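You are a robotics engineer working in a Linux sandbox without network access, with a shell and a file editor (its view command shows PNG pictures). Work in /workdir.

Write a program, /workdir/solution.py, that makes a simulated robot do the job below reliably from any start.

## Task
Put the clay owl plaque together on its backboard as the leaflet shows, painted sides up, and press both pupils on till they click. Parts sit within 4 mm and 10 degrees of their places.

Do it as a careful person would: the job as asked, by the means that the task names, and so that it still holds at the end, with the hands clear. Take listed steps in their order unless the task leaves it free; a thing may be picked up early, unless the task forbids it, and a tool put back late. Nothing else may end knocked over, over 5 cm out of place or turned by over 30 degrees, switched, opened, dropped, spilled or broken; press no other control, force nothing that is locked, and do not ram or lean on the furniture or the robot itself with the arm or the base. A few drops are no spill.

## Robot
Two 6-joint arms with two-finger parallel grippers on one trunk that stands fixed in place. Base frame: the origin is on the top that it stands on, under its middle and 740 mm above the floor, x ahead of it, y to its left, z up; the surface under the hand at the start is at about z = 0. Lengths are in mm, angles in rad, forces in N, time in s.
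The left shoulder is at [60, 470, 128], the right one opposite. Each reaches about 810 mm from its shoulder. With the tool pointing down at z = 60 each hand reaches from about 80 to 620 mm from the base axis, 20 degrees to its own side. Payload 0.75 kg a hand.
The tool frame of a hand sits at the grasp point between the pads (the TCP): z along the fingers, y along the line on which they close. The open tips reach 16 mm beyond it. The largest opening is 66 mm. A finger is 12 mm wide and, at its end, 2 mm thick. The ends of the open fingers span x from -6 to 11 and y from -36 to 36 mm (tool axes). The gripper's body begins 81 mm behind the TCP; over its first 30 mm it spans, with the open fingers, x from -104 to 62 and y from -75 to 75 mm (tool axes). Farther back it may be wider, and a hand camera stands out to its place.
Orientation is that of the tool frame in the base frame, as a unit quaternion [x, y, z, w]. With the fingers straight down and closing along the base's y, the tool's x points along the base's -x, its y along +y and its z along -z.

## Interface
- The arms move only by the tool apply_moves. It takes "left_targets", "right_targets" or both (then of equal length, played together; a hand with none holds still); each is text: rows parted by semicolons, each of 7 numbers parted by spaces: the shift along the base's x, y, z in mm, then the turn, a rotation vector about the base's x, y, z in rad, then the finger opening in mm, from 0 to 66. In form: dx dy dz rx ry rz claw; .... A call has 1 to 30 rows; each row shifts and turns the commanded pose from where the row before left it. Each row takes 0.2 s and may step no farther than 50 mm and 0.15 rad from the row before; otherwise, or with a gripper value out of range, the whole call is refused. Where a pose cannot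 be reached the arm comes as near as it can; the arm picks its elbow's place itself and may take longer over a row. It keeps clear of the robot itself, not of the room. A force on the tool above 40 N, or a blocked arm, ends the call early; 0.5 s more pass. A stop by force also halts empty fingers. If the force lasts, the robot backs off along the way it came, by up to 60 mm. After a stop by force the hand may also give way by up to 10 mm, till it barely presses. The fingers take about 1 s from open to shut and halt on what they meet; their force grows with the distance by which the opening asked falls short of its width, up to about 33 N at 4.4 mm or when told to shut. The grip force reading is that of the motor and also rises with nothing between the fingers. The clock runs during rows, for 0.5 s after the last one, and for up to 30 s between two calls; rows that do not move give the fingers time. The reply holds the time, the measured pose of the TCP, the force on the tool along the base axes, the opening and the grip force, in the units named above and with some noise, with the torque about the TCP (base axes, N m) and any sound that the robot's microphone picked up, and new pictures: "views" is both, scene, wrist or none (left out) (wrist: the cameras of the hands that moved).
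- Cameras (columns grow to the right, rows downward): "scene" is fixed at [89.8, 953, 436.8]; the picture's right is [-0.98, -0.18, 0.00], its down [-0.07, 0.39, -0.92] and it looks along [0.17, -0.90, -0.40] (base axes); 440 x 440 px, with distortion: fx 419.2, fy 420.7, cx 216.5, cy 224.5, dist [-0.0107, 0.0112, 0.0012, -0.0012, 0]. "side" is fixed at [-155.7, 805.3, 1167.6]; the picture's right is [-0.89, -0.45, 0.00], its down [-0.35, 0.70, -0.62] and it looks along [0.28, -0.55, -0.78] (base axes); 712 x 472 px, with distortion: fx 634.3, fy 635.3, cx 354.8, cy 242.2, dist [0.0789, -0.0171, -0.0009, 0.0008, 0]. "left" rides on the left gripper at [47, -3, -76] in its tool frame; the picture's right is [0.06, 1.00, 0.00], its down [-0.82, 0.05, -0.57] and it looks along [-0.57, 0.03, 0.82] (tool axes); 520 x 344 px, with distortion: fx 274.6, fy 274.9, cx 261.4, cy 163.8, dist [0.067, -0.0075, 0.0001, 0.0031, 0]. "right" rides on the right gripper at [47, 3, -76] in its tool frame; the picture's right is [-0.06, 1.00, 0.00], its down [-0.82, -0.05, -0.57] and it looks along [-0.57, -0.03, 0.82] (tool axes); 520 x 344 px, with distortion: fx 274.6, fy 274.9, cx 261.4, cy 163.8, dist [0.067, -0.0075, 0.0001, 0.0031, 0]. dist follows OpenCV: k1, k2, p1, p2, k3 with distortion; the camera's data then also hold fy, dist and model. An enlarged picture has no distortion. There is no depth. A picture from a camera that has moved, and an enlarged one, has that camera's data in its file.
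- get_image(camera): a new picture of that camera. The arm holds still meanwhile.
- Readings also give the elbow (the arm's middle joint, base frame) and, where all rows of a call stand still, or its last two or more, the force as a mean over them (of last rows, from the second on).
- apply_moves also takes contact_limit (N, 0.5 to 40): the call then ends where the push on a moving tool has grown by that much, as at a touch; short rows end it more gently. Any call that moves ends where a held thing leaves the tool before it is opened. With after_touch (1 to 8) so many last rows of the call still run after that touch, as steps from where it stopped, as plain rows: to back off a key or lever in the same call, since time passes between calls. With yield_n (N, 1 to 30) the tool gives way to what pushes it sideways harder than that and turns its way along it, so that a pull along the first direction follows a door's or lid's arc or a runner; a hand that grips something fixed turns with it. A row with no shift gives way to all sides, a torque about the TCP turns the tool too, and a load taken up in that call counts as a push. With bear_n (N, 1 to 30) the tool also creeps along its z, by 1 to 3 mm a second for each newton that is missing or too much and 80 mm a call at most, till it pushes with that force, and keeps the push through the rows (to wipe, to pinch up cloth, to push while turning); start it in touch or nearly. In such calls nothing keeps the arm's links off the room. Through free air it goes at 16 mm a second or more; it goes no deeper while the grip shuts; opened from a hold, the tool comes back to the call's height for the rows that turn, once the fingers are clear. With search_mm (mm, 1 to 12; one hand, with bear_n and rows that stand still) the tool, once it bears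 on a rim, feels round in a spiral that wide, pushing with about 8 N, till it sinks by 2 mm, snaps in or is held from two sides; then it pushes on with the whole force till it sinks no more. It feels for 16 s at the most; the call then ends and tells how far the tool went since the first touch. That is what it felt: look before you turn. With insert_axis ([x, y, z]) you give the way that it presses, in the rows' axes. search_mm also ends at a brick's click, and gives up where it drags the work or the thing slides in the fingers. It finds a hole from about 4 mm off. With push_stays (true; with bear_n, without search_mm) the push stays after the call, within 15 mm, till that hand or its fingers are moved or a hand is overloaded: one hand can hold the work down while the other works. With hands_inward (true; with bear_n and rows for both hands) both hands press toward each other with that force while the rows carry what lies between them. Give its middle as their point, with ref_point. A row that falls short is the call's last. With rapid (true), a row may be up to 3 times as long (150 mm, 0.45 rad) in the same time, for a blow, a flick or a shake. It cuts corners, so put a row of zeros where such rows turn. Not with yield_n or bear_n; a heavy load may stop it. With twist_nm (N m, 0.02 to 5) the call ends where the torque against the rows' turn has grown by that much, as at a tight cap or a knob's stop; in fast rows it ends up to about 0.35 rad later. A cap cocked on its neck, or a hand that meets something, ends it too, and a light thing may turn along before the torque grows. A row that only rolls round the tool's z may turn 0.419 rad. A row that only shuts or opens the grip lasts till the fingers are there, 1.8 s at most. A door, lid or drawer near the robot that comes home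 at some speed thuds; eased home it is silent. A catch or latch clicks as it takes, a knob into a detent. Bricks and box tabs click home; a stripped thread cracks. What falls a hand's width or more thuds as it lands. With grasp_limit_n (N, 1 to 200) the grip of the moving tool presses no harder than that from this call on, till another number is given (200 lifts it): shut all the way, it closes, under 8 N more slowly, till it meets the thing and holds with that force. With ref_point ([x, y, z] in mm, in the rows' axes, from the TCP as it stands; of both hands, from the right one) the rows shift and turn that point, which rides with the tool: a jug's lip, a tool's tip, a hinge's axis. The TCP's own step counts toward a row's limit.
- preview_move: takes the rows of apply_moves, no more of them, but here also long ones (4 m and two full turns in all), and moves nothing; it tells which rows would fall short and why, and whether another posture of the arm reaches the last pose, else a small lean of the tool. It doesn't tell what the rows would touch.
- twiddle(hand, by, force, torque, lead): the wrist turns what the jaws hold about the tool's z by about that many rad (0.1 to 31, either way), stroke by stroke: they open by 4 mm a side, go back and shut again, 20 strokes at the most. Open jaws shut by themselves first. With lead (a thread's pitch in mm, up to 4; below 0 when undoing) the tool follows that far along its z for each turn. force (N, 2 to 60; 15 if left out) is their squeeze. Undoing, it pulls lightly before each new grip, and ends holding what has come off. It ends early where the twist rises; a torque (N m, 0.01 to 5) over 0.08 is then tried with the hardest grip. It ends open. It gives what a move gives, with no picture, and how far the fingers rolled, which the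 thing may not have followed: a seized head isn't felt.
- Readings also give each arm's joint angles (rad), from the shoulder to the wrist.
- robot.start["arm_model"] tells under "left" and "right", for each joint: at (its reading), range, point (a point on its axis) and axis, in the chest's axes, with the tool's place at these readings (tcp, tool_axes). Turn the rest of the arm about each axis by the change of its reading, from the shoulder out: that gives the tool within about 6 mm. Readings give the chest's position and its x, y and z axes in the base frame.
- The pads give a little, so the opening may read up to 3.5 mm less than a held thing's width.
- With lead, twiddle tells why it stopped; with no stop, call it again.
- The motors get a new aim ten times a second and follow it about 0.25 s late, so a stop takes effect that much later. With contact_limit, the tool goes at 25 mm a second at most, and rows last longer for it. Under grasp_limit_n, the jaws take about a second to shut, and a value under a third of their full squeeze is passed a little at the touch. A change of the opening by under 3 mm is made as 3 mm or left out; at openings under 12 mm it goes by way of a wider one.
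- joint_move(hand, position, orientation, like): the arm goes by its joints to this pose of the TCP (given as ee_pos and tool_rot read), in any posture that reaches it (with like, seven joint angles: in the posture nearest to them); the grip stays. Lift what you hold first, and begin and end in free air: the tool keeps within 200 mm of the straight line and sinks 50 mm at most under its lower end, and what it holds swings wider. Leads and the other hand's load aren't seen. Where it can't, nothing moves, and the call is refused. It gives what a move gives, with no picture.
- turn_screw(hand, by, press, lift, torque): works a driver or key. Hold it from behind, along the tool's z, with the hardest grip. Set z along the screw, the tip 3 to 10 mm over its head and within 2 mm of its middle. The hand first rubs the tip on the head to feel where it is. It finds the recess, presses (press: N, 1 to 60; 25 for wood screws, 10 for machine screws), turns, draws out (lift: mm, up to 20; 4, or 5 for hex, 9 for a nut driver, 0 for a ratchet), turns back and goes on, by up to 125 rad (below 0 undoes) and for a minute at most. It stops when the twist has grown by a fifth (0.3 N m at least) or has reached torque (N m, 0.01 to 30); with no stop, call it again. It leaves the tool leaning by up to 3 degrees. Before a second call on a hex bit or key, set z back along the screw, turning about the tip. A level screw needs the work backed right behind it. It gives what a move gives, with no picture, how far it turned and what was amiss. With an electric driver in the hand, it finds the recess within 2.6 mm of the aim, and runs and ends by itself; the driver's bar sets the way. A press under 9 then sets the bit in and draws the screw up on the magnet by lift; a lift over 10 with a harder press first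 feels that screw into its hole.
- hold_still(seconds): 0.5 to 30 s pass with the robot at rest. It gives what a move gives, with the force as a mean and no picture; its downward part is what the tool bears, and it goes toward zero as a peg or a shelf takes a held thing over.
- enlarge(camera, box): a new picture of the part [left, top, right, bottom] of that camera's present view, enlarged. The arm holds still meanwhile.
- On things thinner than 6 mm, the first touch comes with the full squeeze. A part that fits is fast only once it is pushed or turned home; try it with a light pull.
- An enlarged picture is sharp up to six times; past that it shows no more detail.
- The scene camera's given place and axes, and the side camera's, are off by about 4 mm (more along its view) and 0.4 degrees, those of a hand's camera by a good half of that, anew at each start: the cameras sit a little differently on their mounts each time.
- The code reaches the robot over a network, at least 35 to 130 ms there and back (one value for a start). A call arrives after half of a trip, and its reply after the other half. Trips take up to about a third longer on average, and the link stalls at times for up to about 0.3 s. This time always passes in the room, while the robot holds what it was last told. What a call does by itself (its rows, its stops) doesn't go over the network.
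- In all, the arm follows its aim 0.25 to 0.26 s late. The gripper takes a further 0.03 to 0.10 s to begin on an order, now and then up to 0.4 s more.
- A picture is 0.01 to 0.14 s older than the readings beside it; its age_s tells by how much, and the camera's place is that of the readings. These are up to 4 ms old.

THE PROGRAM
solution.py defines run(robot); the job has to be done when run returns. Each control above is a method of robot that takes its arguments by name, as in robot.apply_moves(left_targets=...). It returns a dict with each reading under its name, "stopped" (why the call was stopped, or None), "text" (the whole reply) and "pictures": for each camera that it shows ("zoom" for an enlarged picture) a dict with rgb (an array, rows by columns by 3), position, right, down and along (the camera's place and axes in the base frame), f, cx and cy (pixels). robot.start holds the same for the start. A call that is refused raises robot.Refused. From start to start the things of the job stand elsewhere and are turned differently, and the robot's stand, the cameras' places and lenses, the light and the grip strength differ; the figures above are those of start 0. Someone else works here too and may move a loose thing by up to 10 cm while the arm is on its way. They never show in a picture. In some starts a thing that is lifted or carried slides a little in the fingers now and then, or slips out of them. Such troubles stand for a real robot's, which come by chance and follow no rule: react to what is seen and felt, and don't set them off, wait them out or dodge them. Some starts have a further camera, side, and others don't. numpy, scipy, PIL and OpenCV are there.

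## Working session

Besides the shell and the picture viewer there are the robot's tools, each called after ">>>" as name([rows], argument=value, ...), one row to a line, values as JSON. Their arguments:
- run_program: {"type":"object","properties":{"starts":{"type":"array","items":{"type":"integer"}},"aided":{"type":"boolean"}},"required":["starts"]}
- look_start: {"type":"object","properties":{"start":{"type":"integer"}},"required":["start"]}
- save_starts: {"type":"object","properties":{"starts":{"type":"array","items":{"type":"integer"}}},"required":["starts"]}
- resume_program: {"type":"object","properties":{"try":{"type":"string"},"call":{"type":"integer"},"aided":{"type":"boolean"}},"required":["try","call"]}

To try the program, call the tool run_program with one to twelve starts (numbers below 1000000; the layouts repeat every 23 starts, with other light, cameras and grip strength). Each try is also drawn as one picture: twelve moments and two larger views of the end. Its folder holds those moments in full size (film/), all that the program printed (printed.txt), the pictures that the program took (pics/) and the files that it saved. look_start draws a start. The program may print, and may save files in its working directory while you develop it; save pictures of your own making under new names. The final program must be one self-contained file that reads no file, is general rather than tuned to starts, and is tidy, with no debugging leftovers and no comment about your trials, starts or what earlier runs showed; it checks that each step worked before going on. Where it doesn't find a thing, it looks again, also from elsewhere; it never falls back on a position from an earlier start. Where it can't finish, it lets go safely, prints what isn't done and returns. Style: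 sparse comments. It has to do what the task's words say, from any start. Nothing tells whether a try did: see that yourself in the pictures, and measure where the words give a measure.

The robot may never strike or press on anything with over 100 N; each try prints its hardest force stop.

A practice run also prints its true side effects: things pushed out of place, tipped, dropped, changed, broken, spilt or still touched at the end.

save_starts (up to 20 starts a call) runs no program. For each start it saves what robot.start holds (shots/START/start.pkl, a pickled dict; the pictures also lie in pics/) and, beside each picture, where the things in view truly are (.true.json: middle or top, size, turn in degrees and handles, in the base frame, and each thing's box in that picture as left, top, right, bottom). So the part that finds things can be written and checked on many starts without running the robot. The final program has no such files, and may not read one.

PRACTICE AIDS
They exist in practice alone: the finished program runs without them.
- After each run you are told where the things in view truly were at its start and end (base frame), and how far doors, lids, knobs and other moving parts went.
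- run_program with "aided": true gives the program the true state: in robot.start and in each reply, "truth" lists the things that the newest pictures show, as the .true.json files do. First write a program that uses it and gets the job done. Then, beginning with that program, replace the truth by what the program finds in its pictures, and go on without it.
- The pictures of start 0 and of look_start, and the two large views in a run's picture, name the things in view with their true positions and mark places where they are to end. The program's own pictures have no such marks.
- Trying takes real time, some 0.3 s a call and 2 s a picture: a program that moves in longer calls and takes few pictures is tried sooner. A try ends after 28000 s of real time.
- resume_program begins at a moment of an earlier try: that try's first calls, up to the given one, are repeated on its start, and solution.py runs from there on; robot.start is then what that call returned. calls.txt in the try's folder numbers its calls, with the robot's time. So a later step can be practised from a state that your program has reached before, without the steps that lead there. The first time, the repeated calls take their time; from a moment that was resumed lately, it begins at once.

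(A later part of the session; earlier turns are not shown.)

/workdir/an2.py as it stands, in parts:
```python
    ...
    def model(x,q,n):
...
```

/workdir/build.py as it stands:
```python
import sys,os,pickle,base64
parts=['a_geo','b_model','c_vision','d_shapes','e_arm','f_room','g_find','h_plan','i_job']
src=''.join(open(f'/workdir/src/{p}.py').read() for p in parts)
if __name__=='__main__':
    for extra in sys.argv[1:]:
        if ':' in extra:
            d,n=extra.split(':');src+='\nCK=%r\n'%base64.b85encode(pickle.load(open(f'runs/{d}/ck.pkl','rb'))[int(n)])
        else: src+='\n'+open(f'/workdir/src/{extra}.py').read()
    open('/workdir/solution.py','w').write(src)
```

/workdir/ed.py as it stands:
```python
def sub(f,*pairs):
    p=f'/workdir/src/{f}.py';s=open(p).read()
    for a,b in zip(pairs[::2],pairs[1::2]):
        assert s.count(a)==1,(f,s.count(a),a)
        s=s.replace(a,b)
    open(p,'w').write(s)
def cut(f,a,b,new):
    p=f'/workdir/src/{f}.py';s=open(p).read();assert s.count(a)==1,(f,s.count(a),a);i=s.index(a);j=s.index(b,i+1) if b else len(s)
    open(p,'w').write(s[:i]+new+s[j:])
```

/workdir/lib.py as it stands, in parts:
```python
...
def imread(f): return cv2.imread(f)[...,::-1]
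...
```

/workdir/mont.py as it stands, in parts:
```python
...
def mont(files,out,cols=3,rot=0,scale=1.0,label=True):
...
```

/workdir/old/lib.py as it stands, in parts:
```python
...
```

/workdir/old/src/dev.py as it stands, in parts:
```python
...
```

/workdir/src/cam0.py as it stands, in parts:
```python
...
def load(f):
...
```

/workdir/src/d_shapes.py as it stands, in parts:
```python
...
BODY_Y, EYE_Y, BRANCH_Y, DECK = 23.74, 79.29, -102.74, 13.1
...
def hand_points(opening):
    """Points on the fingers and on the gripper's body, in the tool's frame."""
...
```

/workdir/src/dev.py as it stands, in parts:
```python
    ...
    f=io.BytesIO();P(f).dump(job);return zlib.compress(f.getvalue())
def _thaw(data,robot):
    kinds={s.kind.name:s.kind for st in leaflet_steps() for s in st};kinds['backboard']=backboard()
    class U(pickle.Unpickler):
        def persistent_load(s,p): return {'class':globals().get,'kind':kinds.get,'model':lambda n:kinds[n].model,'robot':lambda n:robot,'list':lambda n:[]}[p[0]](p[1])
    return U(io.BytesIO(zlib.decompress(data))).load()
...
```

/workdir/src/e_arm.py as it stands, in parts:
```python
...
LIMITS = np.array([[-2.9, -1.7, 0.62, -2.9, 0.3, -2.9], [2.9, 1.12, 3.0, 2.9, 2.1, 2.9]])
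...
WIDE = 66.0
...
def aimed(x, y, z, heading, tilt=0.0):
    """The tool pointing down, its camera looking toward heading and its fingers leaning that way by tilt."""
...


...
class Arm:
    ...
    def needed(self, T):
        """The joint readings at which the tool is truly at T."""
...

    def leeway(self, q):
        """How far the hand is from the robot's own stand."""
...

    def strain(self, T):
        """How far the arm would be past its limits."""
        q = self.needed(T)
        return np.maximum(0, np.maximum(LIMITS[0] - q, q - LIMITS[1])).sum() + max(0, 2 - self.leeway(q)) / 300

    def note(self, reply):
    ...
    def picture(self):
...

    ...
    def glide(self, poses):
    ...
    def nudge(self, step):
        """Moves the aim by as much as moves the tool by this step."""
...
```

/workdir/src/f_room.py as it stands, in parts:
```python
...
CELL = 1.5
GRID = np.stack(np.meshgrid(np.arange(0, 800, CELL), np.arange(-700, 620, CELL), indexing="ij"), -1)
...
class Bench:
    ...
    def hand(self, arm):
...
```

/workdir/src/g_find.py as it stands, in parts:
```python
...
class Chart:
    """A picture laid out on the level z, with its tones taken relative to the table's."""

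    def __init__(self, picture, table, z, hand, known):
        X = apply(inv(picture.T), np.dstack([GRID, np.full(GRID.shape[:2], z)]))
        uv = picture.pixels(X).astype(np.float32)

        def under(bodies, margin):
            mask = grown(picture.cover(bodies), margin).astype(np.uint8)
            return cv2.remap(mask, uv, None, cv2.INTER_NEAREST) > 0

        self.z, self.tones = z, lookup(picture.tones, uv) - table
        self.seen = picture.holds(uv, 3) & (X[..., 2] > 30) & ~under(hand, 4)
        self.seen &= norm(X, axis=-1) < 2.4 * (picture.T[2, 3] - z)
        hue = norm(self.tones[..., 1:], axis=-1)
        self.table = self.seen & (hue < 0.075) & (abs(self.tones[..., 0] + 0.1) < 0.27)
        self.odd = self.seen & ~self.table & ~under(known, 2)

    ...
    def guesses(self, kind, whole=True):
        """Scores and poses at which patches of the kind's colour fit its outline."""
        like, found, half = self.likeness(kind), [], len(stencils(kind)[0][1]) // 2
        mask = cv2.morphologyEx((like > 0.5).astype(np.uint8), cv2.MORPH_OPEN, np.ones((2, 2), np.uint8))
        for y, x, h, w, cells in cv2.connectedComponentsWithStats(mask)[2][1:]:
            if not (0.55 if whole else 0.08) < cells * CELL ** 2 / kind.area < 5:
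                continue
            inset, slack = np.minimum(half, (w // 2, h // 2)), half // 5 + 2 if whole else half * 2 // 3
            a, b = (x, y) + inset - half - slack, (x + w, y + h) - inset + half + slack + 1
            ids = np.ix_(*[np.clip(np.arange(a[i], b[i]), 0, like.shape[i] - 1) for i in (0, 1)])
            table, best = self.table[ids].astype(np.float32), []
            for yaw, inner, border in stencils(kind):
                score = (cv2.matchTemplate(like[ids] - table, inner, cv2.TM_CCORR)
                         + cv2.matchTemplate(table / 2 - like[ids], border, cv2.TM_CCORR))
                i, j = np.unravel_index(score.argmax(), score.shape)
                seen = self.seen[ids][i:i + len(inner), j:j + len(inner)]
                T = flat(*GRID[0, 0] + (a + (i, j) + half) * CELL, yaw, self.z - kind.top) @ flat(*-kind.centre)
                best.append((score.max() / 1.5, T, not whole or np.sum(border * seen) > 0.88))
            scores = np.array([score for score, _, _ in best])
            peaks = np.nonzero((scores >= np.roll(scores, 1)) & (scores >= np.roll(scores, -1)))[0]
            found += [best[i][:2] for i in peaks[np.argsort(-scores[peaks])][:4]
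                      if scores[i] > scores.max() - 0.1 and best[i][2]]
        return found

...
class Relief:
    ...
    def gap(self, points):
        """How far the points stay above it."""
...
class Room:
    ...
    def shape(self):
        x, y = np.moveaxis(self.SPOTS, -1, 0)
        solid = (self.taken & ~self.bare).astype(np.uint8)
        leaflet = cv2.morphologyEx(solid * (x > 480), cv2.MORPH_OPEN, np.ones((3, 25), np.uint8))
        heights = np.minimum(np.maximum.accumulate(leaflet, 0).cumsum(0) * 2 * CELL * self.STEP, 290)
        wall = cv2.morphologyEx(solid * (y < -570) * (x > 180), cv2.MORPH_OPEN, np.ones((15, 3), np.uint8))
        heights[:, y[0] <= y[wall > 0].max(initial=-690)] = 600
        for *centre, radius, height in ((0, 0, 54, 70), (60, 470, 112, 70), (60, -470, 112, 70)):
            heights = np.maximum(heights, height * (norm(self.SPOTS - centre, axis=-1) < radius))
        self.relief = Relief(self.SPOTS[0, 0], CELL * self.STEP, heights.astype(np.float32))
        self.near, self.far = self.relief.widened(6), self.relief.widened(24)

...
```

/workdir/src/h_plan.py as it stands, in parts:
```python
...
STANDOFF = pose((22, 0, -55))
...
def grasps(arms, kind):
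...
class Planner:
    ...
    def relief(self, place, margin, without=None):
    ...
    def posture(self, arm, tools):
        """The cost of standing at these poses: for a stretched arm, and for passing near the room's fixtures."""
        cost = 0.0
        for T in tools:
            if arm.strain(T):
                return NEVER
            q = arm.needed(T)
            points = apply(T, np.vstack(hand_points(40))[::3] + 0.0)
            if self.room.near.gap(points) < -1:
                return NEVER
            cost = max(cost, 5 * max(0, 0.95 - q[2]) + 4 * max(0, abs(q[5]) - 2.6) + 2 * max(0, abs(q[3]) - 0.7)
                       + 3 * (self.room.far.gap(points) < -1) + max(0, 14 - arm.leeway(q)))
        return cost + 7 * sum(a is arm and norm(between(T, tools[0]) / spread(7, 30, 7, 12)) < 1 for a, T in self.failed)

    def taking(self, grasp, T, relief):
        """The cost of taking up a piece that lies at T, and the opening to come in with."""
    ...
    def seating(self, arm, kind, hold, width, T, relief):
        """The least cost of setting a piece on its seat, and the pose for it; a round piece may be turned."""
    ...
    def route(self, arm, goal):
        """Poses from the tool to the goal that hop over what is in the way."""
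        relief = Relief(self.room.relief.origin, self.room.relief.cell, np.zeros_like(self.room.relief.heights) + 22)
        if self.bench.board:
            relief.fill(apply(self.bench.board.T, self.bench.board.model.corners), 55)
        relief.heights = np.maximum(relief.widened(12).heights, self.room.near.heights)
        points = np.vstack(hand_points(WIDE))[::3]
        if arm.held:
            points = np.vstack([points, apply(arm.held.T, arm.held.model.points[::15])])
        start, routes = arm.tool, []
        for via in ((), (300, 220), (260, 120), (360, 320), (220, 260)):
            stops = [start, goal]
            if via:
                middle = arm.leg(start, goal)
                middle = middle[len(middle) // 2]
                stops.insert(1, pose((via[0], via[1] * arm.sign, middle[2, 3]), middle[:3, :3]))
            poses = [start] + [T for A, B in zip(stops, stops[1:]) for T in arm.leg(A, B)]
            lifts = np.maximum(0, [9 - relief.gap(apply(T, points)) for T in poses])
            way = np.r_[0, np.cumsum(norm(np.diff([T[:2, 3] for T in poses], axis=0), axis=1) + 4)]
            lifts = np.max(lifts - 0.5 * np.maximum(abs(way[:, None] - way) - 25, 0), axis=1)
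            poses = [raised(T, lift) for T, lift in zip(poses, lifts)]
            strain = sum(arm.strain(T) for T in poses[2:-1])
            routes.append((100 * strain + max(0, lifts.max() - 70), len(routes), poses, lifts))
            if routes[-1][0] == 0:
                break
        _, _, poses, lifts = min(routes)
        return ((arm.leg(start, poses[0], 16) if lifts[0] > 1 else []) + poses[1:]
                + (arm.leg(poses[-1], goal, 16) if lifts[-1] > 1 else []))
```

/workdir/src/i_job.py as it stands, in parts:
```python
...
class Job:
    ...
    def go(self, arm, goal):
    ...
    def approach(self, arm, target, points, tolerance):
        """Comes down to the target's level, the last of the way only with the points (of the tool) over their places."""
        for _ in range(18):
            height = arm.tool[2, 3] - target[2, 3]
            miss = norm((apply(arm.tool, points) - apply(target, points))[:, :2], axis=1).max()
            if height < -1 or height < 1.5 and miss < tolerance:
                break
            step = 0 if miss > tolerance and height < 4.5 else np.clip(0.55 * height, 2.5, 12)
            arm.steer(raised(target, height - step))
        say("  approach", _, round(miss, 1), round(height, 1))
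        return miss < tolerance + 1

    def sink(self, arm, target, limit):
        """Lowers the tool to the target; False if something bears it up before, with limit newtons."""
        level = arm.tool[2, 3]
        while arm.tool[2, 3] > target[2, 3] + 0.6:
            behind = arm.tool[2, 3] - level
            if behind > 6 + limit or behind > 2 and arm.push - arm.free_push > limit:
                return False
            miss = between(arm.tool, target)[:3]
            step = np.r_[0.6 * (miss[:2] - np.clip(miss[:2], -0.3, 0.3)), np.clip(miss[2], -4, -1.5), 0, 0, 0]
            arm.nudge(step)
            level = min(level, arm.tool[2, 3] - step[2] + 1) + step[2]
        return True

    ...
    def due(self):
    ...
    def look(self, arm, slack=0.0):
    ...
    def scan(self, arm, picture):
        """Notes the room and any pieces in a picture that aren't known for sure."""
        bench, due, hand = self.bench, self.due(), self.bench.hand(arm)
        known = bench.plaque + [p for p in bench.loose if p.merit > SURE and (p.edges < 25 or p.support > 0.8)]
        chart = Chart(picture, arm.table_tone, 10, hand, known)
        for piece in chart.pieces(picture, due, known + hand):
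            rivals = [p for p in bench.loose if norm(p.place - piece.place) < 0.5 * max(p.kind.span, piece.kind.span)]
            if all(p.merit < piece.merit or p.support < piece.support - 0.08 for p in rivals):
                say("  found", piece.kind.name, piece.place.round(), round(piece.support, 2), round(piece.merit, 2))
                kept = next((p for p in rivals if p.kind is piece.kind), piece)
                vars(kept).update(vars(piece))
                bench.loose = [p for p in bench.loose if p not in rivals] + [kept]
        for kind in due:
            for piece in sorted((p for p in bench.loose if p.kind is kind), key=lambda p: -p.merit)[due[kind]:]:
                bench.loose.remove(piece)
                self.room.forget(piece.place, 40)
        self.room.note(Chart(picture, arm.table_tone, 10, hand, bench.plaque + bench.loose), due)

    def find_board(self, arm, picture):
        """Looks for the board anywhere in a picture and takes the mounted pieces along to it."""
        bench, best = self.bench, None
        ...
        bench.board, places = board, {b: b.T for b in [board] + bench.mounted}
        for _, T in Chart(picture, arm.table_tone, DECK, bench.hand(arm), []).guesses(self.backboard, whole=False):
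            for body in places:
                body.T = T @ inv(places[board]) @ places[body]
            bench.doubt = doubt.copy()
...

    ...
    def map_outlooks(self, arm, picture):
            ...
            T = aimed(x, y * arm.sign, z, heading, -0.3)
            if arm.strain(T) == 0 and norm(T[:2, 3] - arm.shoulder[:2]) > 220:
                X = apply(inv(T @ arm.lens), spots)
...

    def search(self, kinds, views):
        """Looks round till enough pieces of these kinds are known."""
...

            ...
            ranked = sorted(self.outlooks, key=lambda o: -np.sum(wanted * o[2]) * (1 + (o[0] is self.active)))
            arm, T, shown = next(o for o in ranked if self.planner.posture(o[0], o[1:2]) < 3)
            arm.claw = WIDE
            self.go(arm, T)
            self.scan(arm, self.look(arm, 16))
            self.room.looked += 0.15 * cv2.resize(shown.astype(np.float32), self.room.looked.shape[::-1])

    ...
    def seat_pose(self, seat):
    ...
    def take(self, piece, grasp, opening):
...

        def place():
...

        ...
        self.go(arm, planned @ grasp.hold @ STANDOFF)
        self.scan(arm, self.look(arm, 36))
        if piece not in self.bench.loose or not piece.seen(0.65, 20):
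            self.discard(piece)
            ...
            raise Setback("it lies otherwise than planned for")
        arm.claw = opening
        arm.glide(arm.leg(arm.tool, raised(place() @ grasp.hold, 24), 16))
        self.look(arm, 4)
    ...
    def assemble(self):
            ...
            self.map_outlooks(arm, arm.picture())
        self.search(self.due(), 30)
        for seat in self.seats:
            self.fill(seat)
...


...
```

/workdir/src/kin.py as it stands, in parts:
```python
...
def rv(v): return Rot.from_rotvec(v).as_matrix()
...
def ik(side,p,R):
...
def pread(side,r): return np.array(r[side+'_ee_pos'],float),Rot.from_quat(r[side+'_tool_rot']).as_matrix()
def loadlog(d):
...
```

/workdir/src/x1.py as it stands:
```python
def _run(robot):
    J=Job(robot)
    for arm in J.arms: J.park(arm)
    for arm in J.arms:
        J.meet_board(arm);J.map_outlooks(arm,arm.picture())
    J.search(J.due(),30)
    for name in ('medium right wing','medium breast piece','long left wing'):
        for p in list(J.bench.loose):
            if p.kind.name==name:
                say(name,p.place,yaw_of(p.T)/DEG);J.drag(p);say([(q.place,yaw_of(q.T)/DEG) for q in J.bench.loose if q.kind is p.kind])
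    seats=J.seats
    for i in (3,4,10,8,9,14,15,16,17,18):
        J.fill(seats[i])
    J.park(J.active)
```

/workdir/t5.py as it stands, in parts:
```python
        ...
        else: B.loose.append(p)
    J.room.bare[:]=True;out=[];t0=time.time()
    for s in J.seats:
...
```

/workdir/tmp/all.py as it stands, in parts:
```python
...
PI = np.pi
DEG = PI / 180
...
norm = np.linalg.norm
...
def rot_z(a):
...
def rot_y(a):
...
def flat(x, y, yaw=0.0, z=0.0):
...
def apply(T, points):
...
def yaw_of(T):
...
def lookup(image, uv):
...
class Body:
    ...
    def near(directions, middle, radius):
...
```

```bash
cd /workdir && grep -v "look [lr] \[\]" runs/016_start11/say.txt | sed -n '20,200p' | cut -c1-170 | grep -v "hold\|approach\|found" | head -60; tail -22 runs/016_start3/say.txt | cut -c1-150; python3 tr.py runs/016_start3 22 26; python3 - <<'EOF'
from lib import *
L=loadlog('runs/016_start3');r=L[-1][3];print(r['right_elbow'],r['right_joint angles'],r['left_ee_pos'],r['left_elbow'])
for n in (22,23,24,25): print(L[n][3]['right_ee_pos'],L[n][3]['right_joint angles'])
EOF
```

```text
35 medium right wing [ 216.14044133 -444.35267867] -178.4661951205086
35 drag medium right wing 3.8573251637235773 [55.  0.  0.] 0.24866728145853764 0.17453292519943317
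47 [(array([ 264.05954755, -443.51782545]), np.float64(-165.0292276600614))]
47 medium breast piece [414.31685247 100.57461067] -85.58371728533524
47 drag medium breast piece 1.5974833333333334 [20.  0.  0.] 0.0 0.0
60 []
60 long left wing [113.86211844 285.22452421] 44.76930319668442
60 drag long left wing 1.6742880847300543 [20.  0.  0.] 0.0 0.0
72 []
72 == seat 3 branch t 183.3
72 branch 0.4 left tilt 0 open 46.0 
84   gripped 25.1 of 26.1 miss [ 0.7  0.5 -0.4]
95   sunk True drop 0.0 [-0.6  1.7  0.1 -0.2 -0.  -0.3] 8.78
100   seated [-0.   0.2  0.4  0.2 -1.4 -0.1] 217 0.86
100 == seat 4 head t 230.1
100 head 3.6 left tilt -10 open 66.0 
102   SETBACK it lies otherwise than planned for
105 head 6.6 left tilt -20 open 66.0 
115   gripped 57.3 of 58.2 miss [ 0.9 -0.8  1. ]
134   sunk False drop 4.7 [ 0.9 -1.6 19.8 -1.3 -0.9 -0.2] 3.22
139   look l [('branch', 30, 0.6)]
139   seated [ 0.5 -0.5  0.3  0.1  0.1 -0.2] 245 1.0
139 == seat 10 face t 288.0
139 face 0.7 right tilt 0 open 66.0 
151   gripped 48.8 of 50 miss [1.8 1.5 0.8]
171   sunk True drop 0.0 [ 0.7  0.7  0.5  0.2 -0.   0.1] 9.17
176   seated [ 0.5 -0.1  0.5 -0.   0.2 -0.1] 235 0.9
176 == seat 8 foot t 293.1
176 foot 0.1 right tilt 0 open 45.0 
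190   gripped 23.5 of 25.2 miss [ 1.3 -0.7  0.3]
194   look r [('branch', 280, 0.77)]
197   look r [('branch', 255, 0.62)]
204   sunk True drop 0.0 [ 0.7  0.9  0.1 -0.2 -0.   0.1] 7.88
205   look r [('branch', 212, 0.51)]
209   look r [('branch', 295, 0.72), ('foot', 109, 0.66)]
209   seated [ 0.5  0.4 -0.2 -0.2  0.4  0. ] 109 0.66
209 == seat 9 foot t 293.1
209 foot 0.1 right tilt 0 open 45.0 
221   gripped 23.5 of 25.2 miss [0.2 0.1 1.6]
225   look r [('branch', 265, 0.67), ('foot', 110, 0.72)]
228   look r [('branch', 243, 0.63), ('foot', 103, 0.55)]
236   sunk True drop 0.0 [ 0.1 -0.7  0.5  0.2 -0.2 -0.2] 5.65
237   look r [('branch', 203, 0.46), ('foot', 103, 0.0)]
241   look r [('branch', 276, 0.65), ('foot', 123, 0.76), ('foot', 115, 0.66)]
241   seated [0.3 0.2 0.2 0.8 0.  0. ] 115 0.66
241 == seat 14 beak t 293.1
241   lost sight of beak 0
241   SETBACK it can't be reached
247   look r [('foot', 41, 0.63)]
247   lost sight of beak 29
247   SETBACK it can't be reached
252   lost sight of beak 38
252   SETBACK it can't be reached
257   look r [('branch', 103, 0.8), ('head', 62, 0.77)]
257   lost sight of beak 38
257   SETBACK it can't be reached
262   lost sight of beak 31
262   SETBACK it can't be reached
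267   look r [('branch', 105, 0.77), ('head', 62, 0.74)]
267   lost sight of beak 38
  File "solution.py", line 1700, in run
    else: _run(robot)
          ~~~~^^^^^^^
  File "solution.py", line 1709, in _run
    J.search(J.due(),30)
    ~~~~~~~~^^^^^^^^^^^^
  File "solution.py", line 1390, in search
    self.go(arm, T)
    ~~~~~~~^^^^^^^^
  File "solution.py", line 1245, in go
    arm.glide(self.planner.route(arm, goal))
    ~~~~~~~~~^^^^^^^^^^^^^^^^^^^^^^^^^^^^^^^
  File "solution.py", line 737, in glide
    self.learn(self.follow(self.q, poses, lead), poses[-min(4, len(poses))][2, 3] - poses[-1][2, 3])
               ~~~~~~~~~~~^^^^^^^^^^^^^^^^^^^^^
  File "solution.py", line 722, in follow
    self.send(aims + aims[-1:] * 2)
    ~~~~~~~~~^^^^^^^^^^^^^^^^^^^^^^
  File "solution.py", line 686, in send
    raise Halted(reply["stopped"] or "out of reach")
<run_path>.Halted: stopped in row 19 (right hand): the arm was blocked (upper arm on something outside); the commanded pose is now the measured one

22 r 13   dcmd [134.3 -239.0  -7.7] d [130.7 -242.8   2.8] z 251.8 lag [  1.2  -0.7   2.6] F [ -5.2  -1.3   0.6] 66.0 
23 r 1 P dcmd [  0.0   0.0   0.0] d [  0.1  -0.1  -0.1] z 251.7 lag [  1.1  -0.6   2.7] F [ -5.4  -1.4   0.2] 66.0 
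24 r 8   dcmd [ 70.7  81.3   1.8] d [ 73.2  79.3  -1.2] z 250.5 lag [ -1.4   1.4   5.6] F [-15.0  -9.8  -9.4] 66.0 
25 r 1 P dcmd [  0.0   0.0   0.0] d [  0.1   0.1   0.1] z 250.6 lag [ -1.5   1.3   5.5] F [-15.5 -10.2  -9.2] 66.0 
26 r 23   dcmd [-174.9  -6.7  -8.6] d [-176.4  -5.4  -3.1] z 247.5 lag [  0.0   0.0   0.0] F [ -4.2  -2.8  -8.1] 66.0 stopped in row 19 (right hand): the arm was blocked (upper arm on something outside); the commanded pose is now the measured one
[-4.1, -514.0, 423.9] [0.604, -0.454, 0.0, 1.965, 0.239, 1.602, 1.852] [287.1, 429.4, 215.6] [64.1, 469.0, 434.0]
[322.7, -376.7, 251.8] [0.452, -0.061, 0.0, 1.607, -0.166, 1.922, -0.351]
[322.8, -376.8, 251.7] [0.452, -0.061, 0.0, 1.607, -0.166, 1.922, -0.351]
[396.0, -297.5, 250.5] [0.541, 0.3, 0.0, 1.136, -0.143, 2.042, -0.26]
[396.1, -297.4, 250.6] [0.543, 0.3, 0.0, 1.134, -0.143, 2.042, -0.26]
```

```bash
cd /workdir && ls runs/016_start3/film | tail -4; python3 tr.py runs/016_start11 124 137; python3 - <<'EOF'
from lib import *
ims=[imread(f) for f in sorted(glob.glob('runs/016_start3/film/*'))[-1:]]+[imread(f) for f in sorted(glob.glob('runs/016_start11/film/*'))[-1:]]
mont(ims,'tmp/a.png',2)
EOF
```

```text
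08_63s.png
09_68s.png
10_73s.png
11_73s.png
124 l 3   dcmd [ -1.7   1.9  -0.1] d [ -1.3   1.9   0.0] z 69.8 lag [  0.4  -4.6  37.4] F [ 22.8 -31.2   0.4] 57.3 
125 l 3   dcmd [ -0.6  -0.0  -0.0] d [ -1.0  -0.3   0.8] z 70.6 lag [  0.8  -4.3  36.6] F [ 20.7 -28.9  -1.1] 57.3 
126 l 3   dcmd [ -0.1  -0.3  -4.0] d [ -0.2   0.3  -2.3] z 68.3 lag [  1.0  -4.9  34.9] F [ 21.5 -29.6   0.1] 57.3 
127 l 3   dcmd [  0.6   0.0  -4.0] d [  0.2  -0.1  -3.0] z 65.3 lag [  1.4  -4.8  33.9] F [ 21.1 -29.1   0.5] 57.3 
128 l 3   dcmd [  0.1  -0.2  -4.0] d [ -0.2   0.1  -3.4] z 61.9 lag [  1.7  -5.1  33.3] F [ 19.3 -26.8   0.5] 57.3 
129 l 3   dcmd [  0.1  -0.3  -4.0] d [  0.3  -0.5  -0.1] z 61.8 lag [  1.5  -4.9  29.4] F [ 15.6 -21.4   1.0] 57.3 
130 l 3   dcmd [  0.2   0.1  -4.0] d [  0.2   0.2  -3.9] z 57.9 lag [  1.5  -5.0  29.3] F [ 16.9 -23.1   1.2] 57.3 
131 l 3   dcmd [  0.2  -0.0  -4.0] d [  0.1  -0.2  -0.6] z 57.3 lag [  1.7  -4.8  25.9] F [ 14.0 -18.7   2.0] 57.3 
132 l 3   dcmd [ -0.0  -0.0  -4.0] d [  0.2  -0.1  -1.7] z 55.6 lag [  1.4  -4.8  23.5] F [ 11.7 -16.4   2.3] 57.3 
133 l 3   dcmd [  0.1   0.2  -4.0] d [ -0.1  -0.1  -3.6] z 52.0 lag [  1.6  -4.5  23.1] F [ 13.7 -18.8   1.9] 57.3 
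134 l 3   dcmd [ -0.3  -0.1  -4.0] d [  0.6  -0.3  -0.7] z 51.3 lag [  0.7  -4.3  19.8] F [  9.7 -12.7   3.2] 57.3 
135 l 1 P dcmd [  0.0   0.0   0.0] d [  0.0   0.0  -0.1] z 51.2 lag [  0.7  -4.3  19.9] F [  8.4 -11.1   2.5] 57.3 
136 l 2   dcmd [  0.0   0.0   0.0] d [ -0.1   0.0   0.0] z 51.2 lag [  0.8  -4.3  19.9] F [  6.1  -7.8   1.6] 63.2 
137 l 10   dcmd [ -1.5   1.7  55.3] d [ -2.2  -0.1  63.1] z 114.3 lag [  1.5  -2.5  12.1] F [-17.4  25.3  -6.4] 63.2 
```

View /workdir/runs/016_start3/film.png

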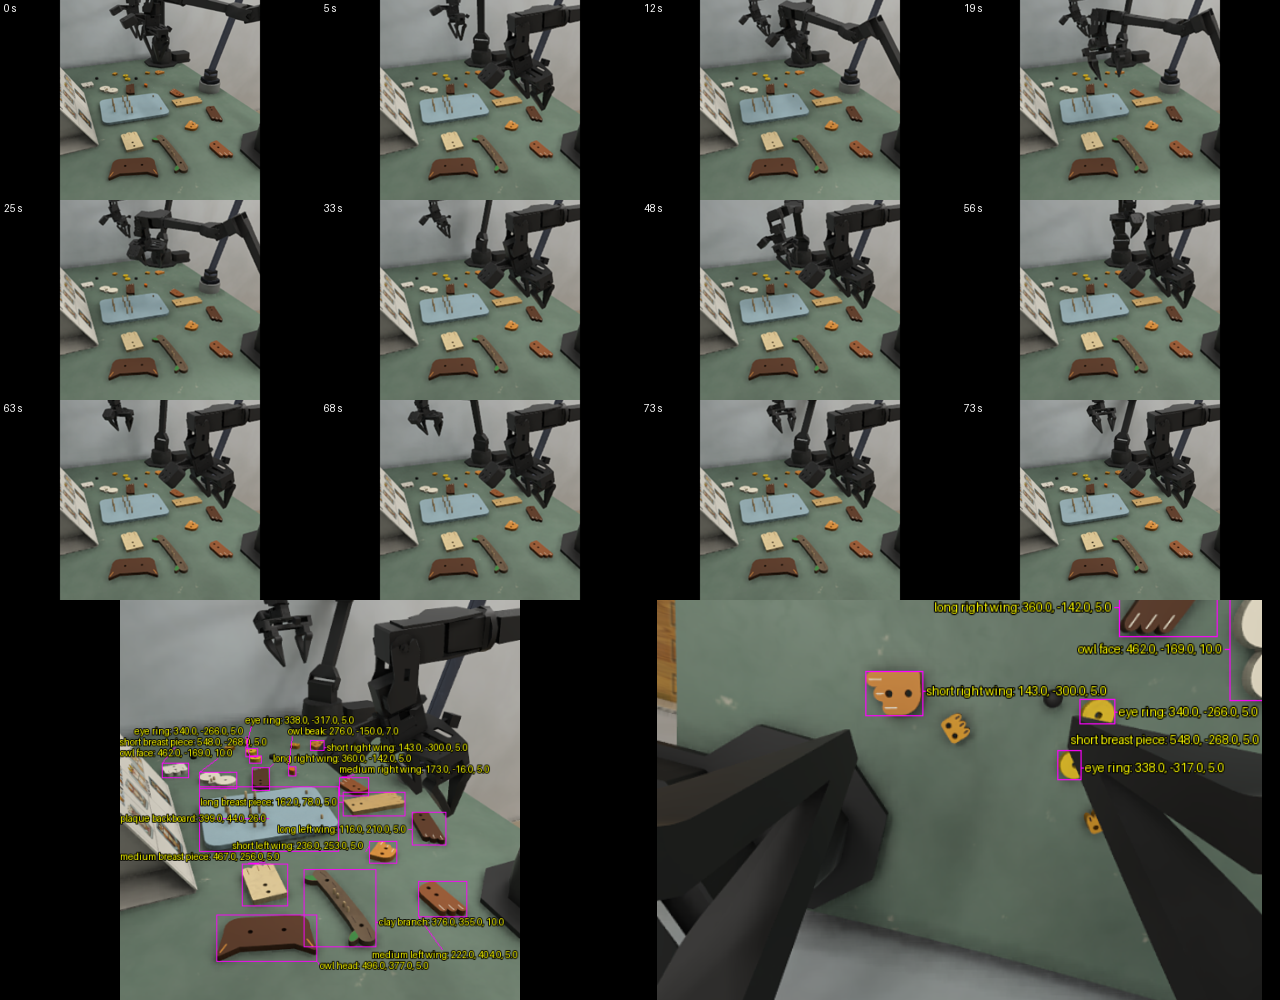

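```bash
cd /workdir && cat >> lib.py <<'EOF'
def thaw(d,n=None):
    s=open('/workdir/src/dev.py').read();exec(s[:s.index('np.set')]+s[s.index('def _thaw'):s.index('_fill=')],globals())
    ck=pickle.load(open(d+'/ck.pkl','rb'));return _thaw(ck[n if n is not None else max(ck)],None)
def roommap(J):
    r=J.room;im=np.zeros(r.bare.shape+(3,),'u1');im[r.bare]=(0,90,0);im[r.taken&~r.bare]=(200,200,200);im[...,0]=np.maximum(im[...,0],(r.relief.heights>0)*120)
    im=cv2.resize(im,None,fx=3,fy=3,interpolation=cv2.INTER_NEAREST)
    for b in J.bench.plaque+J.bench.loose:
        for c in b.model.convex: cv2.polylines(im,[cv2.convexHull(((apply(b.T,c)[:,1::-1]-r.SPOTS[0,0,::-1])/2+1).astype(np.int32))],True,(255,255,0))
    return im[::-1,::-1].copy()
EOF
python3 - <<'EOF'
from lib import *
Js=[thaw(d) for d in('runs/014_start3','runs/014_start1','runs/016_start11')]
mont([roommap(J) for J in Js],'tmp/a.png',3)
for J in Js:
    r=J.room;print([(int(r.SPOTS[i,0,0]),int(r.SPOTS[i,:,1][r.bare[i]].min(initial=0))) for i in range(20,110,12)])
J=Js[2];pl=J.planner;p=[q for q in J.bench.loose if q.kind.name=='beak'][0];T=J.seat_pose(J.seats[14]);here,there=pl.relief(p.place,2,p),pl.relief(T[:3,3],.8)
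print(p.place,yaw_of(p.T)/DEG)
print([(g.arm.side[0],round(g.tilt/DEG),round(pl.taking(g,p.T,here)[0],1),round(pl.seating(g.arm,g.kind,g.hold,g.width,T,there)[0],1)) for g in grasps(J.arms[1:],p.kind)][:14])
L=loadlog('runs/016_start11');from kin import pread,rv,ik,Rot
cmd=pread('left',L[0][3])
for n,name,kw,r,t in L[1:138]:
    if name=='joint_move' and kw['hand']=='left': cmd=np.array(kw['position']),Rot.from_quat(kw['orientation']).as_matrix()
    if 'left_targets' in kw:
        for row in kw['left_targets'].split(';'): v=np.array(row.split(),float);cmd=cmd[0]+v[:3],rv(v[3:6])@cmd[1]
        if 'bear_n' in kw: cmd=pread('left',r)
        q=ik('left',*pread('left',r))
        if n>117: print(n,(q*1000).round(),((ik('left',*cmd)-q)*1000).round())
EOF
```

```text
[(120, -562), (192, -562), (264, -562), (336, -562), (408, -562), (480, -568), (552, -568), (624, -568)]
[(120, -622), (192, -622), (264, -622), (336, -622), (408, -622), (480, -622), (552, -592), (624, -616)]
[(120, -364), (192, -646), (264, -652), (336, -652), (408, -658), (480, -658), (552, -658), (624, -436)]
[ 503.4 -231.9] 4.069701624827645
[('r', 0, inf, 0.0), ('r', 0, inf, 0.0), ('r', 10, inf, np.float64(0.2)), ('r', 10, inf, 0.0), ('r', -10, inf, 0.0), ('r', -10, inf, np.float64(0.4)), ('r', 20, inf, np.float64(1.4)), ('r', 20, inf, 0.0), ('r', -20, inf, 0.0), ('r', -20, inf, inf), ('r', 30, inf, inf), ('r', 30, inf, 0.0), ('r', -30, inf, 0.0), ('r', -30, inf, inf)]
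118 [ -953.   877.   715.  -229.  1268. -2531.] [ -5.  -2. -33.   3.   8.  -5.]
119 [ -953.   877.   714.  -229.  1269. -2531.] [ -5.  -2. -32.   3.   8.  -5.]
120 [ -958.   888.   703.  -229.  1263. -2532.] [ -5.   3. -41.   4.   7.  -8.]
121 [ -958.   889.   700.  -229.  1264. -2533.] [ -5.   2. -39.   4.   5.  -7.]
122 [ -958.   903.   689.  -230.  1263. -2532.] [ -4. -10. -15.   3. -12.  -5.]
123 [ -958.   895.   720.  -231.  1222. -2529.] [ -4. -49. -19.   2.   6.  -3.]
124 [ -959.   881.   747.  -229.  1210. -2529.] [ -3. -50. -17.  -1.   6.   2.]
125 [ -960.   879.   749.  -232.  1210. -2525.] [ -3. -49. -17.   1.   6.   3.]
126 [ -959.   877.   760.  -235.  1200. -2521.] [ -4. -46. -17.   3.   3.   2.]
127 [ -959.   878.   769.  -235.  1189. -2517.] [ -3. -44. -17.   3.   3.   0.]
128 [ -959.   876.   784.  -236.  1174. -2514.] [ -3. -41. -22.   2.   6.   0.]
129 [ -959.   875.   788.  -239.  1167. -2512.] [ -3. -36. -18.   4.   3.   1.]
130 [ -958.   875.   801.  -240.  1153. -2506.] [ -3. -35. -20.   4.   5.  -2.]
131 [ -959.   874.   805.  -240.  1148. -2507.] [ -3. -32. -15.   3.  -0.   2.]
132 [ -958.   875.   810.  -241.  1141. -2502.] [ -3. -31.  -9.   2.  -5.   0.]
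133 [ -959.   873.   826.  -241.  1122. -2500.] [ -2. -28. -15.   2.   1.   1.]
134 [ -958.   875.   825.  -242.  1120. -2496.] [ -4. -29.  -3.   1.  -8.   0.]
135 [ -959.   873.   829.  -242.  1116. -2496.] [ -3. -27.  -7.   1.  -4.  -0.]
136 [ -959.   873.   830.  -242.  1115. -2496.] [ -3. -27.  -8.   1.  -4.  -0.]
137 [ -960.   852.   660.  -230.  1301. -2535.] [ -1.   2. -41.   4.  19.  -6.]
```

View /workdir/tmp/a.png

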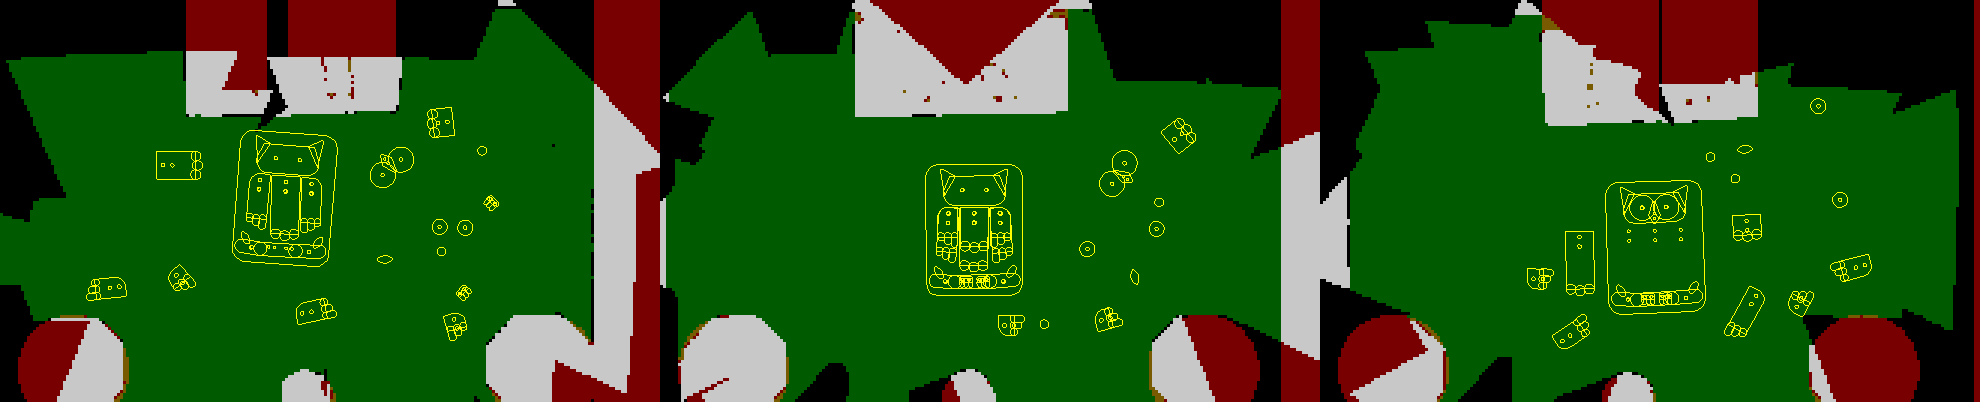

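```bash
cd /workdir && python3 - <<'EOF'
from lib import *
J=thaw('runs/016_start11');pl=J.planner;p=[q for q in J.bench.loose if q.kind.name=='beak'][0];here=pl.relief(p.place,2,p)
print([(q.kind.name,q.place.round()) for q in J.bench.loose if norm(q.place-p.place)<120])
for g in grasps(J.arms[1:],p.kind)[:4]:
    tool=p.T@g.hold
    for T in (tool,tool@STANDOFF):
        pts=apply(T,np.vstack(hand_points(40))[::3]);print(round(g.tilt/DEG),g.arm.strain(T),J.room.near.gap(pts),here.gap(apply(tool,hand_points(22)[0])),g.arm.needed(T).round(1))
print(J.room.near.heights[84:100,80:95:2].T)
rows=[]
for d in glob.glob('runs/01[1-6]_*'):
    for n,name,kw,r,t in loadlog(d)[1:]:
        for s in ('left','right'):
            if s+'_targets' in kw and name=='apply_moves': rows.append((r[s+'_joint angles'][3],norm(r[s+'_contact_force'])))
rows=np.array(rows)
for a in np.arange(.5,1.5,.1):
    f=rows[(rows[:,0]>=a)&(rows[:,0]<a+.1),1]
    if len(f): print(round(a,1),len(f),np.percentile(f,[50,90,100]))
EOF
```

```text
[('pupil', array([ 445., -213.])), ('pupil', array([ 488., -163.])), ('beak', array([ 503., -232.]))]
0 0.0 -0.9546370457698163 -0.9561145550598251 [ 0.5  0.6  1.3 -0.   1.2  2.1]
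0 0.0 54.060400463500365 -0.9561145550598251 [ 0.5  0.6  1.2 -0.   1.3  2.1]
0 0.0 -0.9568082842906289 -0.9561077138746388 [ 0.5  0.7  1.3 -0.   1.2 -1. ]
0 0.0 54.028128010151384 -0.9561077138746388 [ 0.5  0.6  1.3 -0.   1.3 -1.1]
10 0.0 -0.9468414821290985 -0.9497529435981562 [ 0.6  0.7  1.2 -0.2  1.3  2.2]
10 0.0 49.418668766748254 -0.9497529435981562 [ 0.6  0.7  1.1 -0.2  1.5  2.2]
10 0.0 -0.9562808222677681 -0.9555802518517744 [ 0.4  0.6  1.4  0.2  1.1 -1.2]
10 0.0 49.36651796412053 -0.9555802518517744 [ 0.4  0.5  1.4  0.2  1.2 -1.2]
[[ 0.  0.  0.  0.  0.  0.  0.  0.  0.  0. 12. 24. 36. 48. 60. 72.]
 [ 0.  0.  0.  0.  0.  0.  0.  0.  0.  0. 12. 24. 36. 48. 60. 72.]
 [ 0.  0.  0.  0.  0.  0.  0.  0.  0.  0. 12. 24. 36. 48. 60. 72.]
 [ 0.  0.  0.  0.  0.  0.  0.  0.  0.  0. 12. 24. 36. 48. 60. 72.]
 [ 0.  0.  0.  0.  0.  0.  0.  0.  0.  0. 12. 24. 36. 48. 60. 72.]
 [ 0.  0.  0.  0.  0.  0.  0.  0.  0.  0. 12. 24. 36. 48. 60. 72.]
 [ 0.  0.  0.  0.  0.  0.  0.  0.  0.  0. 12. 24. 36. 48. 60. 72.]
 [ 0.  0.  0.  0.  0.  0.  0.  0.  0.  0. 12. 24. 36. 48. 60. 72.]]
0.5 3 [22.7 27.7 29. ]
0.6 19 [25.5 33.  34.7]
0.7 84 [24.5 32.1 39.4]
0.8 117 [18.3 28.8 34.9]
0.9 192 [17.8 25.4 30.1]
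1.0 145 [ 8.8 22.2 26.4]
1.1 220 [ 8.5 21.3 24.6]
1.2 187 [ 6.9 18.7 23.3]
1.3 74 [ 6.6 10.3 20.5]
1.4 56 [ 8.2 17.7 19.4]
```

```bash
cd /workdir && python3 - <<'EOF'
from ed import *
sub('g_find',"""    \"\"\"A picture laid out on the level z, with its tones taken relative to the table's.\"\"\"

    def __init__(self, picture, table, z, hand, known):
""","""    \"\"\"A picture laid out on the level of the tops of things that lie on floor; tones are relative to the table's.\"\"\"

    def __init__(self, picture, table, hand, known, floor=0.0):
        z = floor + 10
""",
"self.z, self.tones = z, lookup(picture.tones, uv) - table","self.floor, self.camera, self.tones = floor, picture.T[:3, 3], lookup(picture.tones, uv) - table",
"""                T = flat(*GRID[0, 0] + (a + (i, j) + half) * CELL, yaw, self.z - kind.top) @ flat(*-kind.centre)
""","""                spot = GRID[0, 0] + (a + (i, j) + half) * CELL
                spot += (self.camera[:2] - spot) * (kind.top - 10) / (self.camera[2] - self.floor - 10)
                T = flat(*spot, yaw, self.floor) @ flat(*-kind.centre)
""",
"""        wall = cv2.morphologyEx(solid * (y < -570) * (x > 180), cv2.MORPH_OPEN, np.ones((15, 3), np.uint8))
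        heights[:, y[0] <= y[wall > 0].max(initial=-690)] = 600
""","""        self.wall = y[0, np.sum(self.bare & (x > 170), 0) >= 6].min(initial=-530) - 3
        heights[y < self.wall] = 600
""")
sub('i_job',"Chart(picture, arm.table_tone, 10, hand, known)","Chart(picture, arm.table_tone, hand, known)",
"Chart(picture, arm.table_tone, 10, hand, bench.plaque + bench.loose)","Chart(picture, arm.table_tone, hand, bench.plaque + bench.loose)",
"Chart(picture, arm.table_tone, DECK, bench.hand(arm), [])","Chart(picture, arm.table_tone, bench.hand(arm), [])",
"""            arm.nudge(step)
            level = min(level, arm.tool[2, 3] - step[2] + 1) + step[2]
""","""            height = arm.tool[2, 3]
            arm.nudge(step)
            level = level + step[2] if arm.tool[2, 3] > height + 0.6 * step[2] else arm.tool[2, 3]
""",
"""        arm.claw = opening
        arm.glide(""","""        arm.claw, self.attempt = opening, (arm, place() @ grasp.hold)
        arm.glide(""",
"""        self.scan(arm, self.look(arm, 36))
        if piece not""","""        self.attempt = None
        self.scan(arm, self.look(arm, 36))
        if piece not""",
"""            arm, T, shown = next(o for o in ranked if self.planner.posture(o[0], o[1:2]) < 3)
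            arm.claw = WIDE
            self.go(arm, T)
            self.scan(arm, self.look(arm, 16))
""","""            arm, T, shown = next((o for o in ranked if self.planner.posture(o[0], o[1:2]) < 3), ranked[0])
            self.view(arm, T)
""",
"""    def search(self""","""    def view(self, arm, T):
        arm.claw, self.attempt = WIDE, (arm, T)
        self.go(arm, T)
        self.attempt = None
        self.scan(arm, self.look(arm, 16))

    def search(self""",
"""        self.search(self.due(), 30)
""","""        self.view(self.arms[1], aimed(330, -320, 230, -PI / 2, -0.3))
        self.search(self.due(), 30)
""")
sub('e_arm',"""    def strain(self, T):
        \"\"\"How far the arm would be past its limits.\"\"\"
        q = self.needed(T)
        return np.maximum(0, np.maximum(LIMITS[0] - q, q - LIMITS[1])).sum() + max(0, 2 - self.leeway(q)) / 300
""","""    def strain(self, T, wall):
        \"\"\"How far the arm would be past its limits, in its stand, or with its elbow in the wall on the right.\"\"\"
        q = self.needed(T)
        elbow = self.shoulder[1] + (rot_z(q[0]) @ rot_y(q[1]) @ (-20, 0, 300))[1] - 25 * abs(np.cos(q[0]))
        return (np.maximum(0, np.maximum(LIMITS[0] - q, q - LIMITS[1])).sum()
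                + (max(0, 2 - self.leeway(q)) + max(0, wall + 3 - elbow)) / 300)
""")
sub('h_plan',"if arm.strain(T):","if arm.strain(T, self.room.wall):","sum(arm.strain(T) for","sum(arm.strain(T, self.room.wall) for",
"5 * max(0, 0.95 - q[2])","35 * max(0, 1.05 - q[2]) ** 2")
sub('i_job',"if arm.strain(T) == 0 and","if arm.strain(T, -np.inf) == 0 and")
s=open('t5.py').read().replace("J.room.bare[:]=True;","J.room.bare[:,22:]=True;J.room.shape();");open('t5.py','w').write(s)
s=open('src/x1.py').read();i=s.index("    for name in");j=s.index("    seats=")
open('src/x1.py','w').write((s[:i]+s[j:]).replace("    J.search(","    J.view(J.arms[1], aimed(330, -320, 230, -PI / 2, -0.3));J.search(").replace("(3,4,10,8,9,14","(4,10,14"))
EOF
python3 t5.py; python3 build.py dev x1
```

```text
Traceback (most recent call last):
  File "/workdir/t5.py", line 20, in <module>
    g=r[0];rel=J.planner.relief(T[:3,3],.8);c,P=J.planner.seating(g.arm,g.kind,g.hold,g.width,T,rel)
                                                                  ^^^^^
AttributeError: 'numpy.float64' object has no attribute 'arm'
```

>>> run_program(starts=[11,3])

```text
start 11: the program ran to its end; ended at 997 s after 647 calls; force stops 1, the hardest at 40 N; side effects: none; picture: runs/017_start11/film.png
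truly, at the start (base frame, mm): plaque backboard middle [307.0, -56.0, 26.0], turned -88.0 degrees; long breast piece middle [278.0, 97.0, 5.0], turned -90.0 degrees; medium breast piece middle [416.0, 98.0, 5.0], turned -86.0 degrees; short breast piece middle [347.0, -237.0, 5.0], turned -87.0 degrees; long left wing middle [116.0, 284.0, 5.0], turned 45.0 degrees; medium left wing middle [138.0, 110.0, 5.0], turned 36.0 degrees; short left wing middle [244.0, 175.0, 5.0], turned -2.0 degrees; long right wing middle [170.0, -232.0, 5.0], turned -120.0 degrees; medium right wing middle [215.0, -447.0, 5.0], turned -178.0 degrees; short right wing middle [198.0, -342.0, 5.0], turned 62.0 degrees; owl head middle [555.0, 296.0, 5.0], turned 173.0 degrees; owl face middle [457.0, -326.0, 10.0], turned -89.0 degrees; owl beak middle [500.0, -239.0, 7.0], turned 2.0 degrees; eye ring middle [402.0, -424.0, 5.0], turned -143.0 degrees; eye ring middle [591.0, -383.0, 5.0], turned 103.0 degrees; clay branch middle [319.0, 251.0, 10.0], turned -176.0 degrees
truly, at the end (base frame, mm): plaque backboard middle [307.0, -53.0, 26.0], turned -88.0 degrees; long breast piece middle [278.0, 97.0, 5.0], turned -90.0 degrees; medium breast piece middle [416.0, 98.0, 5.0], turned -86.0 degrees; short breast piece middle [347.0, -237.0, 5.0], turned -87.0 degrees; long left wing middle [116.0, 284.0, 5.0], turned 45.0 degrees; medium left wing middle [138.0, 110.0, 5.0], turned 36.0 degrees; short left wing middle [244.0, 175.0, 5.0], turned -2.0 degrees; long right wing middle [170.0, -232.0, 5.0], turned -120.0 degrees; medium right wing middle [215.0, -447.0, 5.0], turned -178.0 degrees; short right wing middle [198.0, -342.0, 5.0], turned 62.0 degrees; owl head middle [392.0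, -49.0, 19.0], turned -88.0 degrees; owl face middle [382.0, -50.0, 34.0], turned -87.0 degrees; owl beak middle [368.0, -50.0, 41.0], turned -85.0 degrees; eye ring middle [387.0, -73.0, 39.0], turned 113.0 degrees; eye ring middle [385.0, -25.0, 39.0], turned 138.0 degrees; clay branch middle [319.0, 251.0, 10.0], turned -176.0 degrees

start 3: the program ran to its end; ended at 1005 s after 660 calls; force stops 0; side effects: pq beak is still touched; picture: runs/017_start3/film.png
truly, at the start (base frame, mm): plaque backboard middle [399.0, 44.0, 26.0], turned -95.0 degrees; long breast piece middle [162.0, 78.0, 5.0], turned -93.0 degrees; medium breast piece middle [467.0, 256.0, 5.0], turned -1.0 degrees; short breast piece middle [548.0, -268.0, 5.0], turned -174.0 degrees; long left wing middle [116.0, 210.0, 5.0], turned 164.0 degrees; medium left wing middle [222.0, 404.0, 5.0], turned -174.0 degrees; short left wing middle [236.0, 253.0, 5.0], turned -50.0 degrees; long right wing middle [360.0, -142.0, 5.0], turned -15.0 degrees; medium right wing middle [173.0, -16.0, 5.0], turned 11.0 degrees; short right wing middle [143.0, -300.0, 5.0], turned -73.0 degrees; owl head middle [496.0, 377.0, 5.0], turned -17.0 degrees; owl face middle [462.0, -169.0, 10.0], turned 130.0 degrees; owl beak middle [276.0, -150.0, 7.0], turned -180.0 degrees; eye ring middle [340.0, -266.0, 5.0], turned 94.0 degrees; eye ring middle [338.0, -317.0, 5.0], turned -76.0 degrees; clay branch middle [376.0, 355.0, 10.0], turned -88.0 degrees
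truly, at the end (base frame, mm): plaque backboard middle [401.0, 43.0, 26.0], turned -95.0 degrees; long breast piece middle [162.0, 78.0, 5.0], turned -93.0 degrees; medium breast piece middle [467.0, 256.0, 5.0], turned -1.0 degrees; short breast piece middle [548.0, -268.0, 5.0], turned -174.0 degrees; long left wing middle [116.0, 210.0, 5.0], turned 164.0 degrees; medium left wing middle [222.0, 404.0, 5.0], turned -174.0 degrees; short left wing middle [236.0, 253.0, 5.0], turned -50.0 degrees; long right wing middle [360.0, -142.0, 5.0], turned -15.0 degrees; medium right wing middle [173.0, -16.0, 5.0], turned 11.0 degrees; short right wing middle [143.0, -300.0, 5.0], turned -73.0 degrees; owl head middle [486.0, 35.0, 19.0], turned -95.0 degrees; owl face middle [477.0, 37.0, 34.0], turned -95.0 degrees; owl beak middle [228.0, 1.0, 29.0], turned 59.0 degrees; eye ring middle [340.0, -266.0, 5.0], turned 94.0 degrees; eye ring middle [338.0, -317.0, 5.0], turned -76.0 degrees; clay branch middle [376.0, 355.0, 10.0], turned -88.0 degrees
CRASH Setback('beak: None')
```

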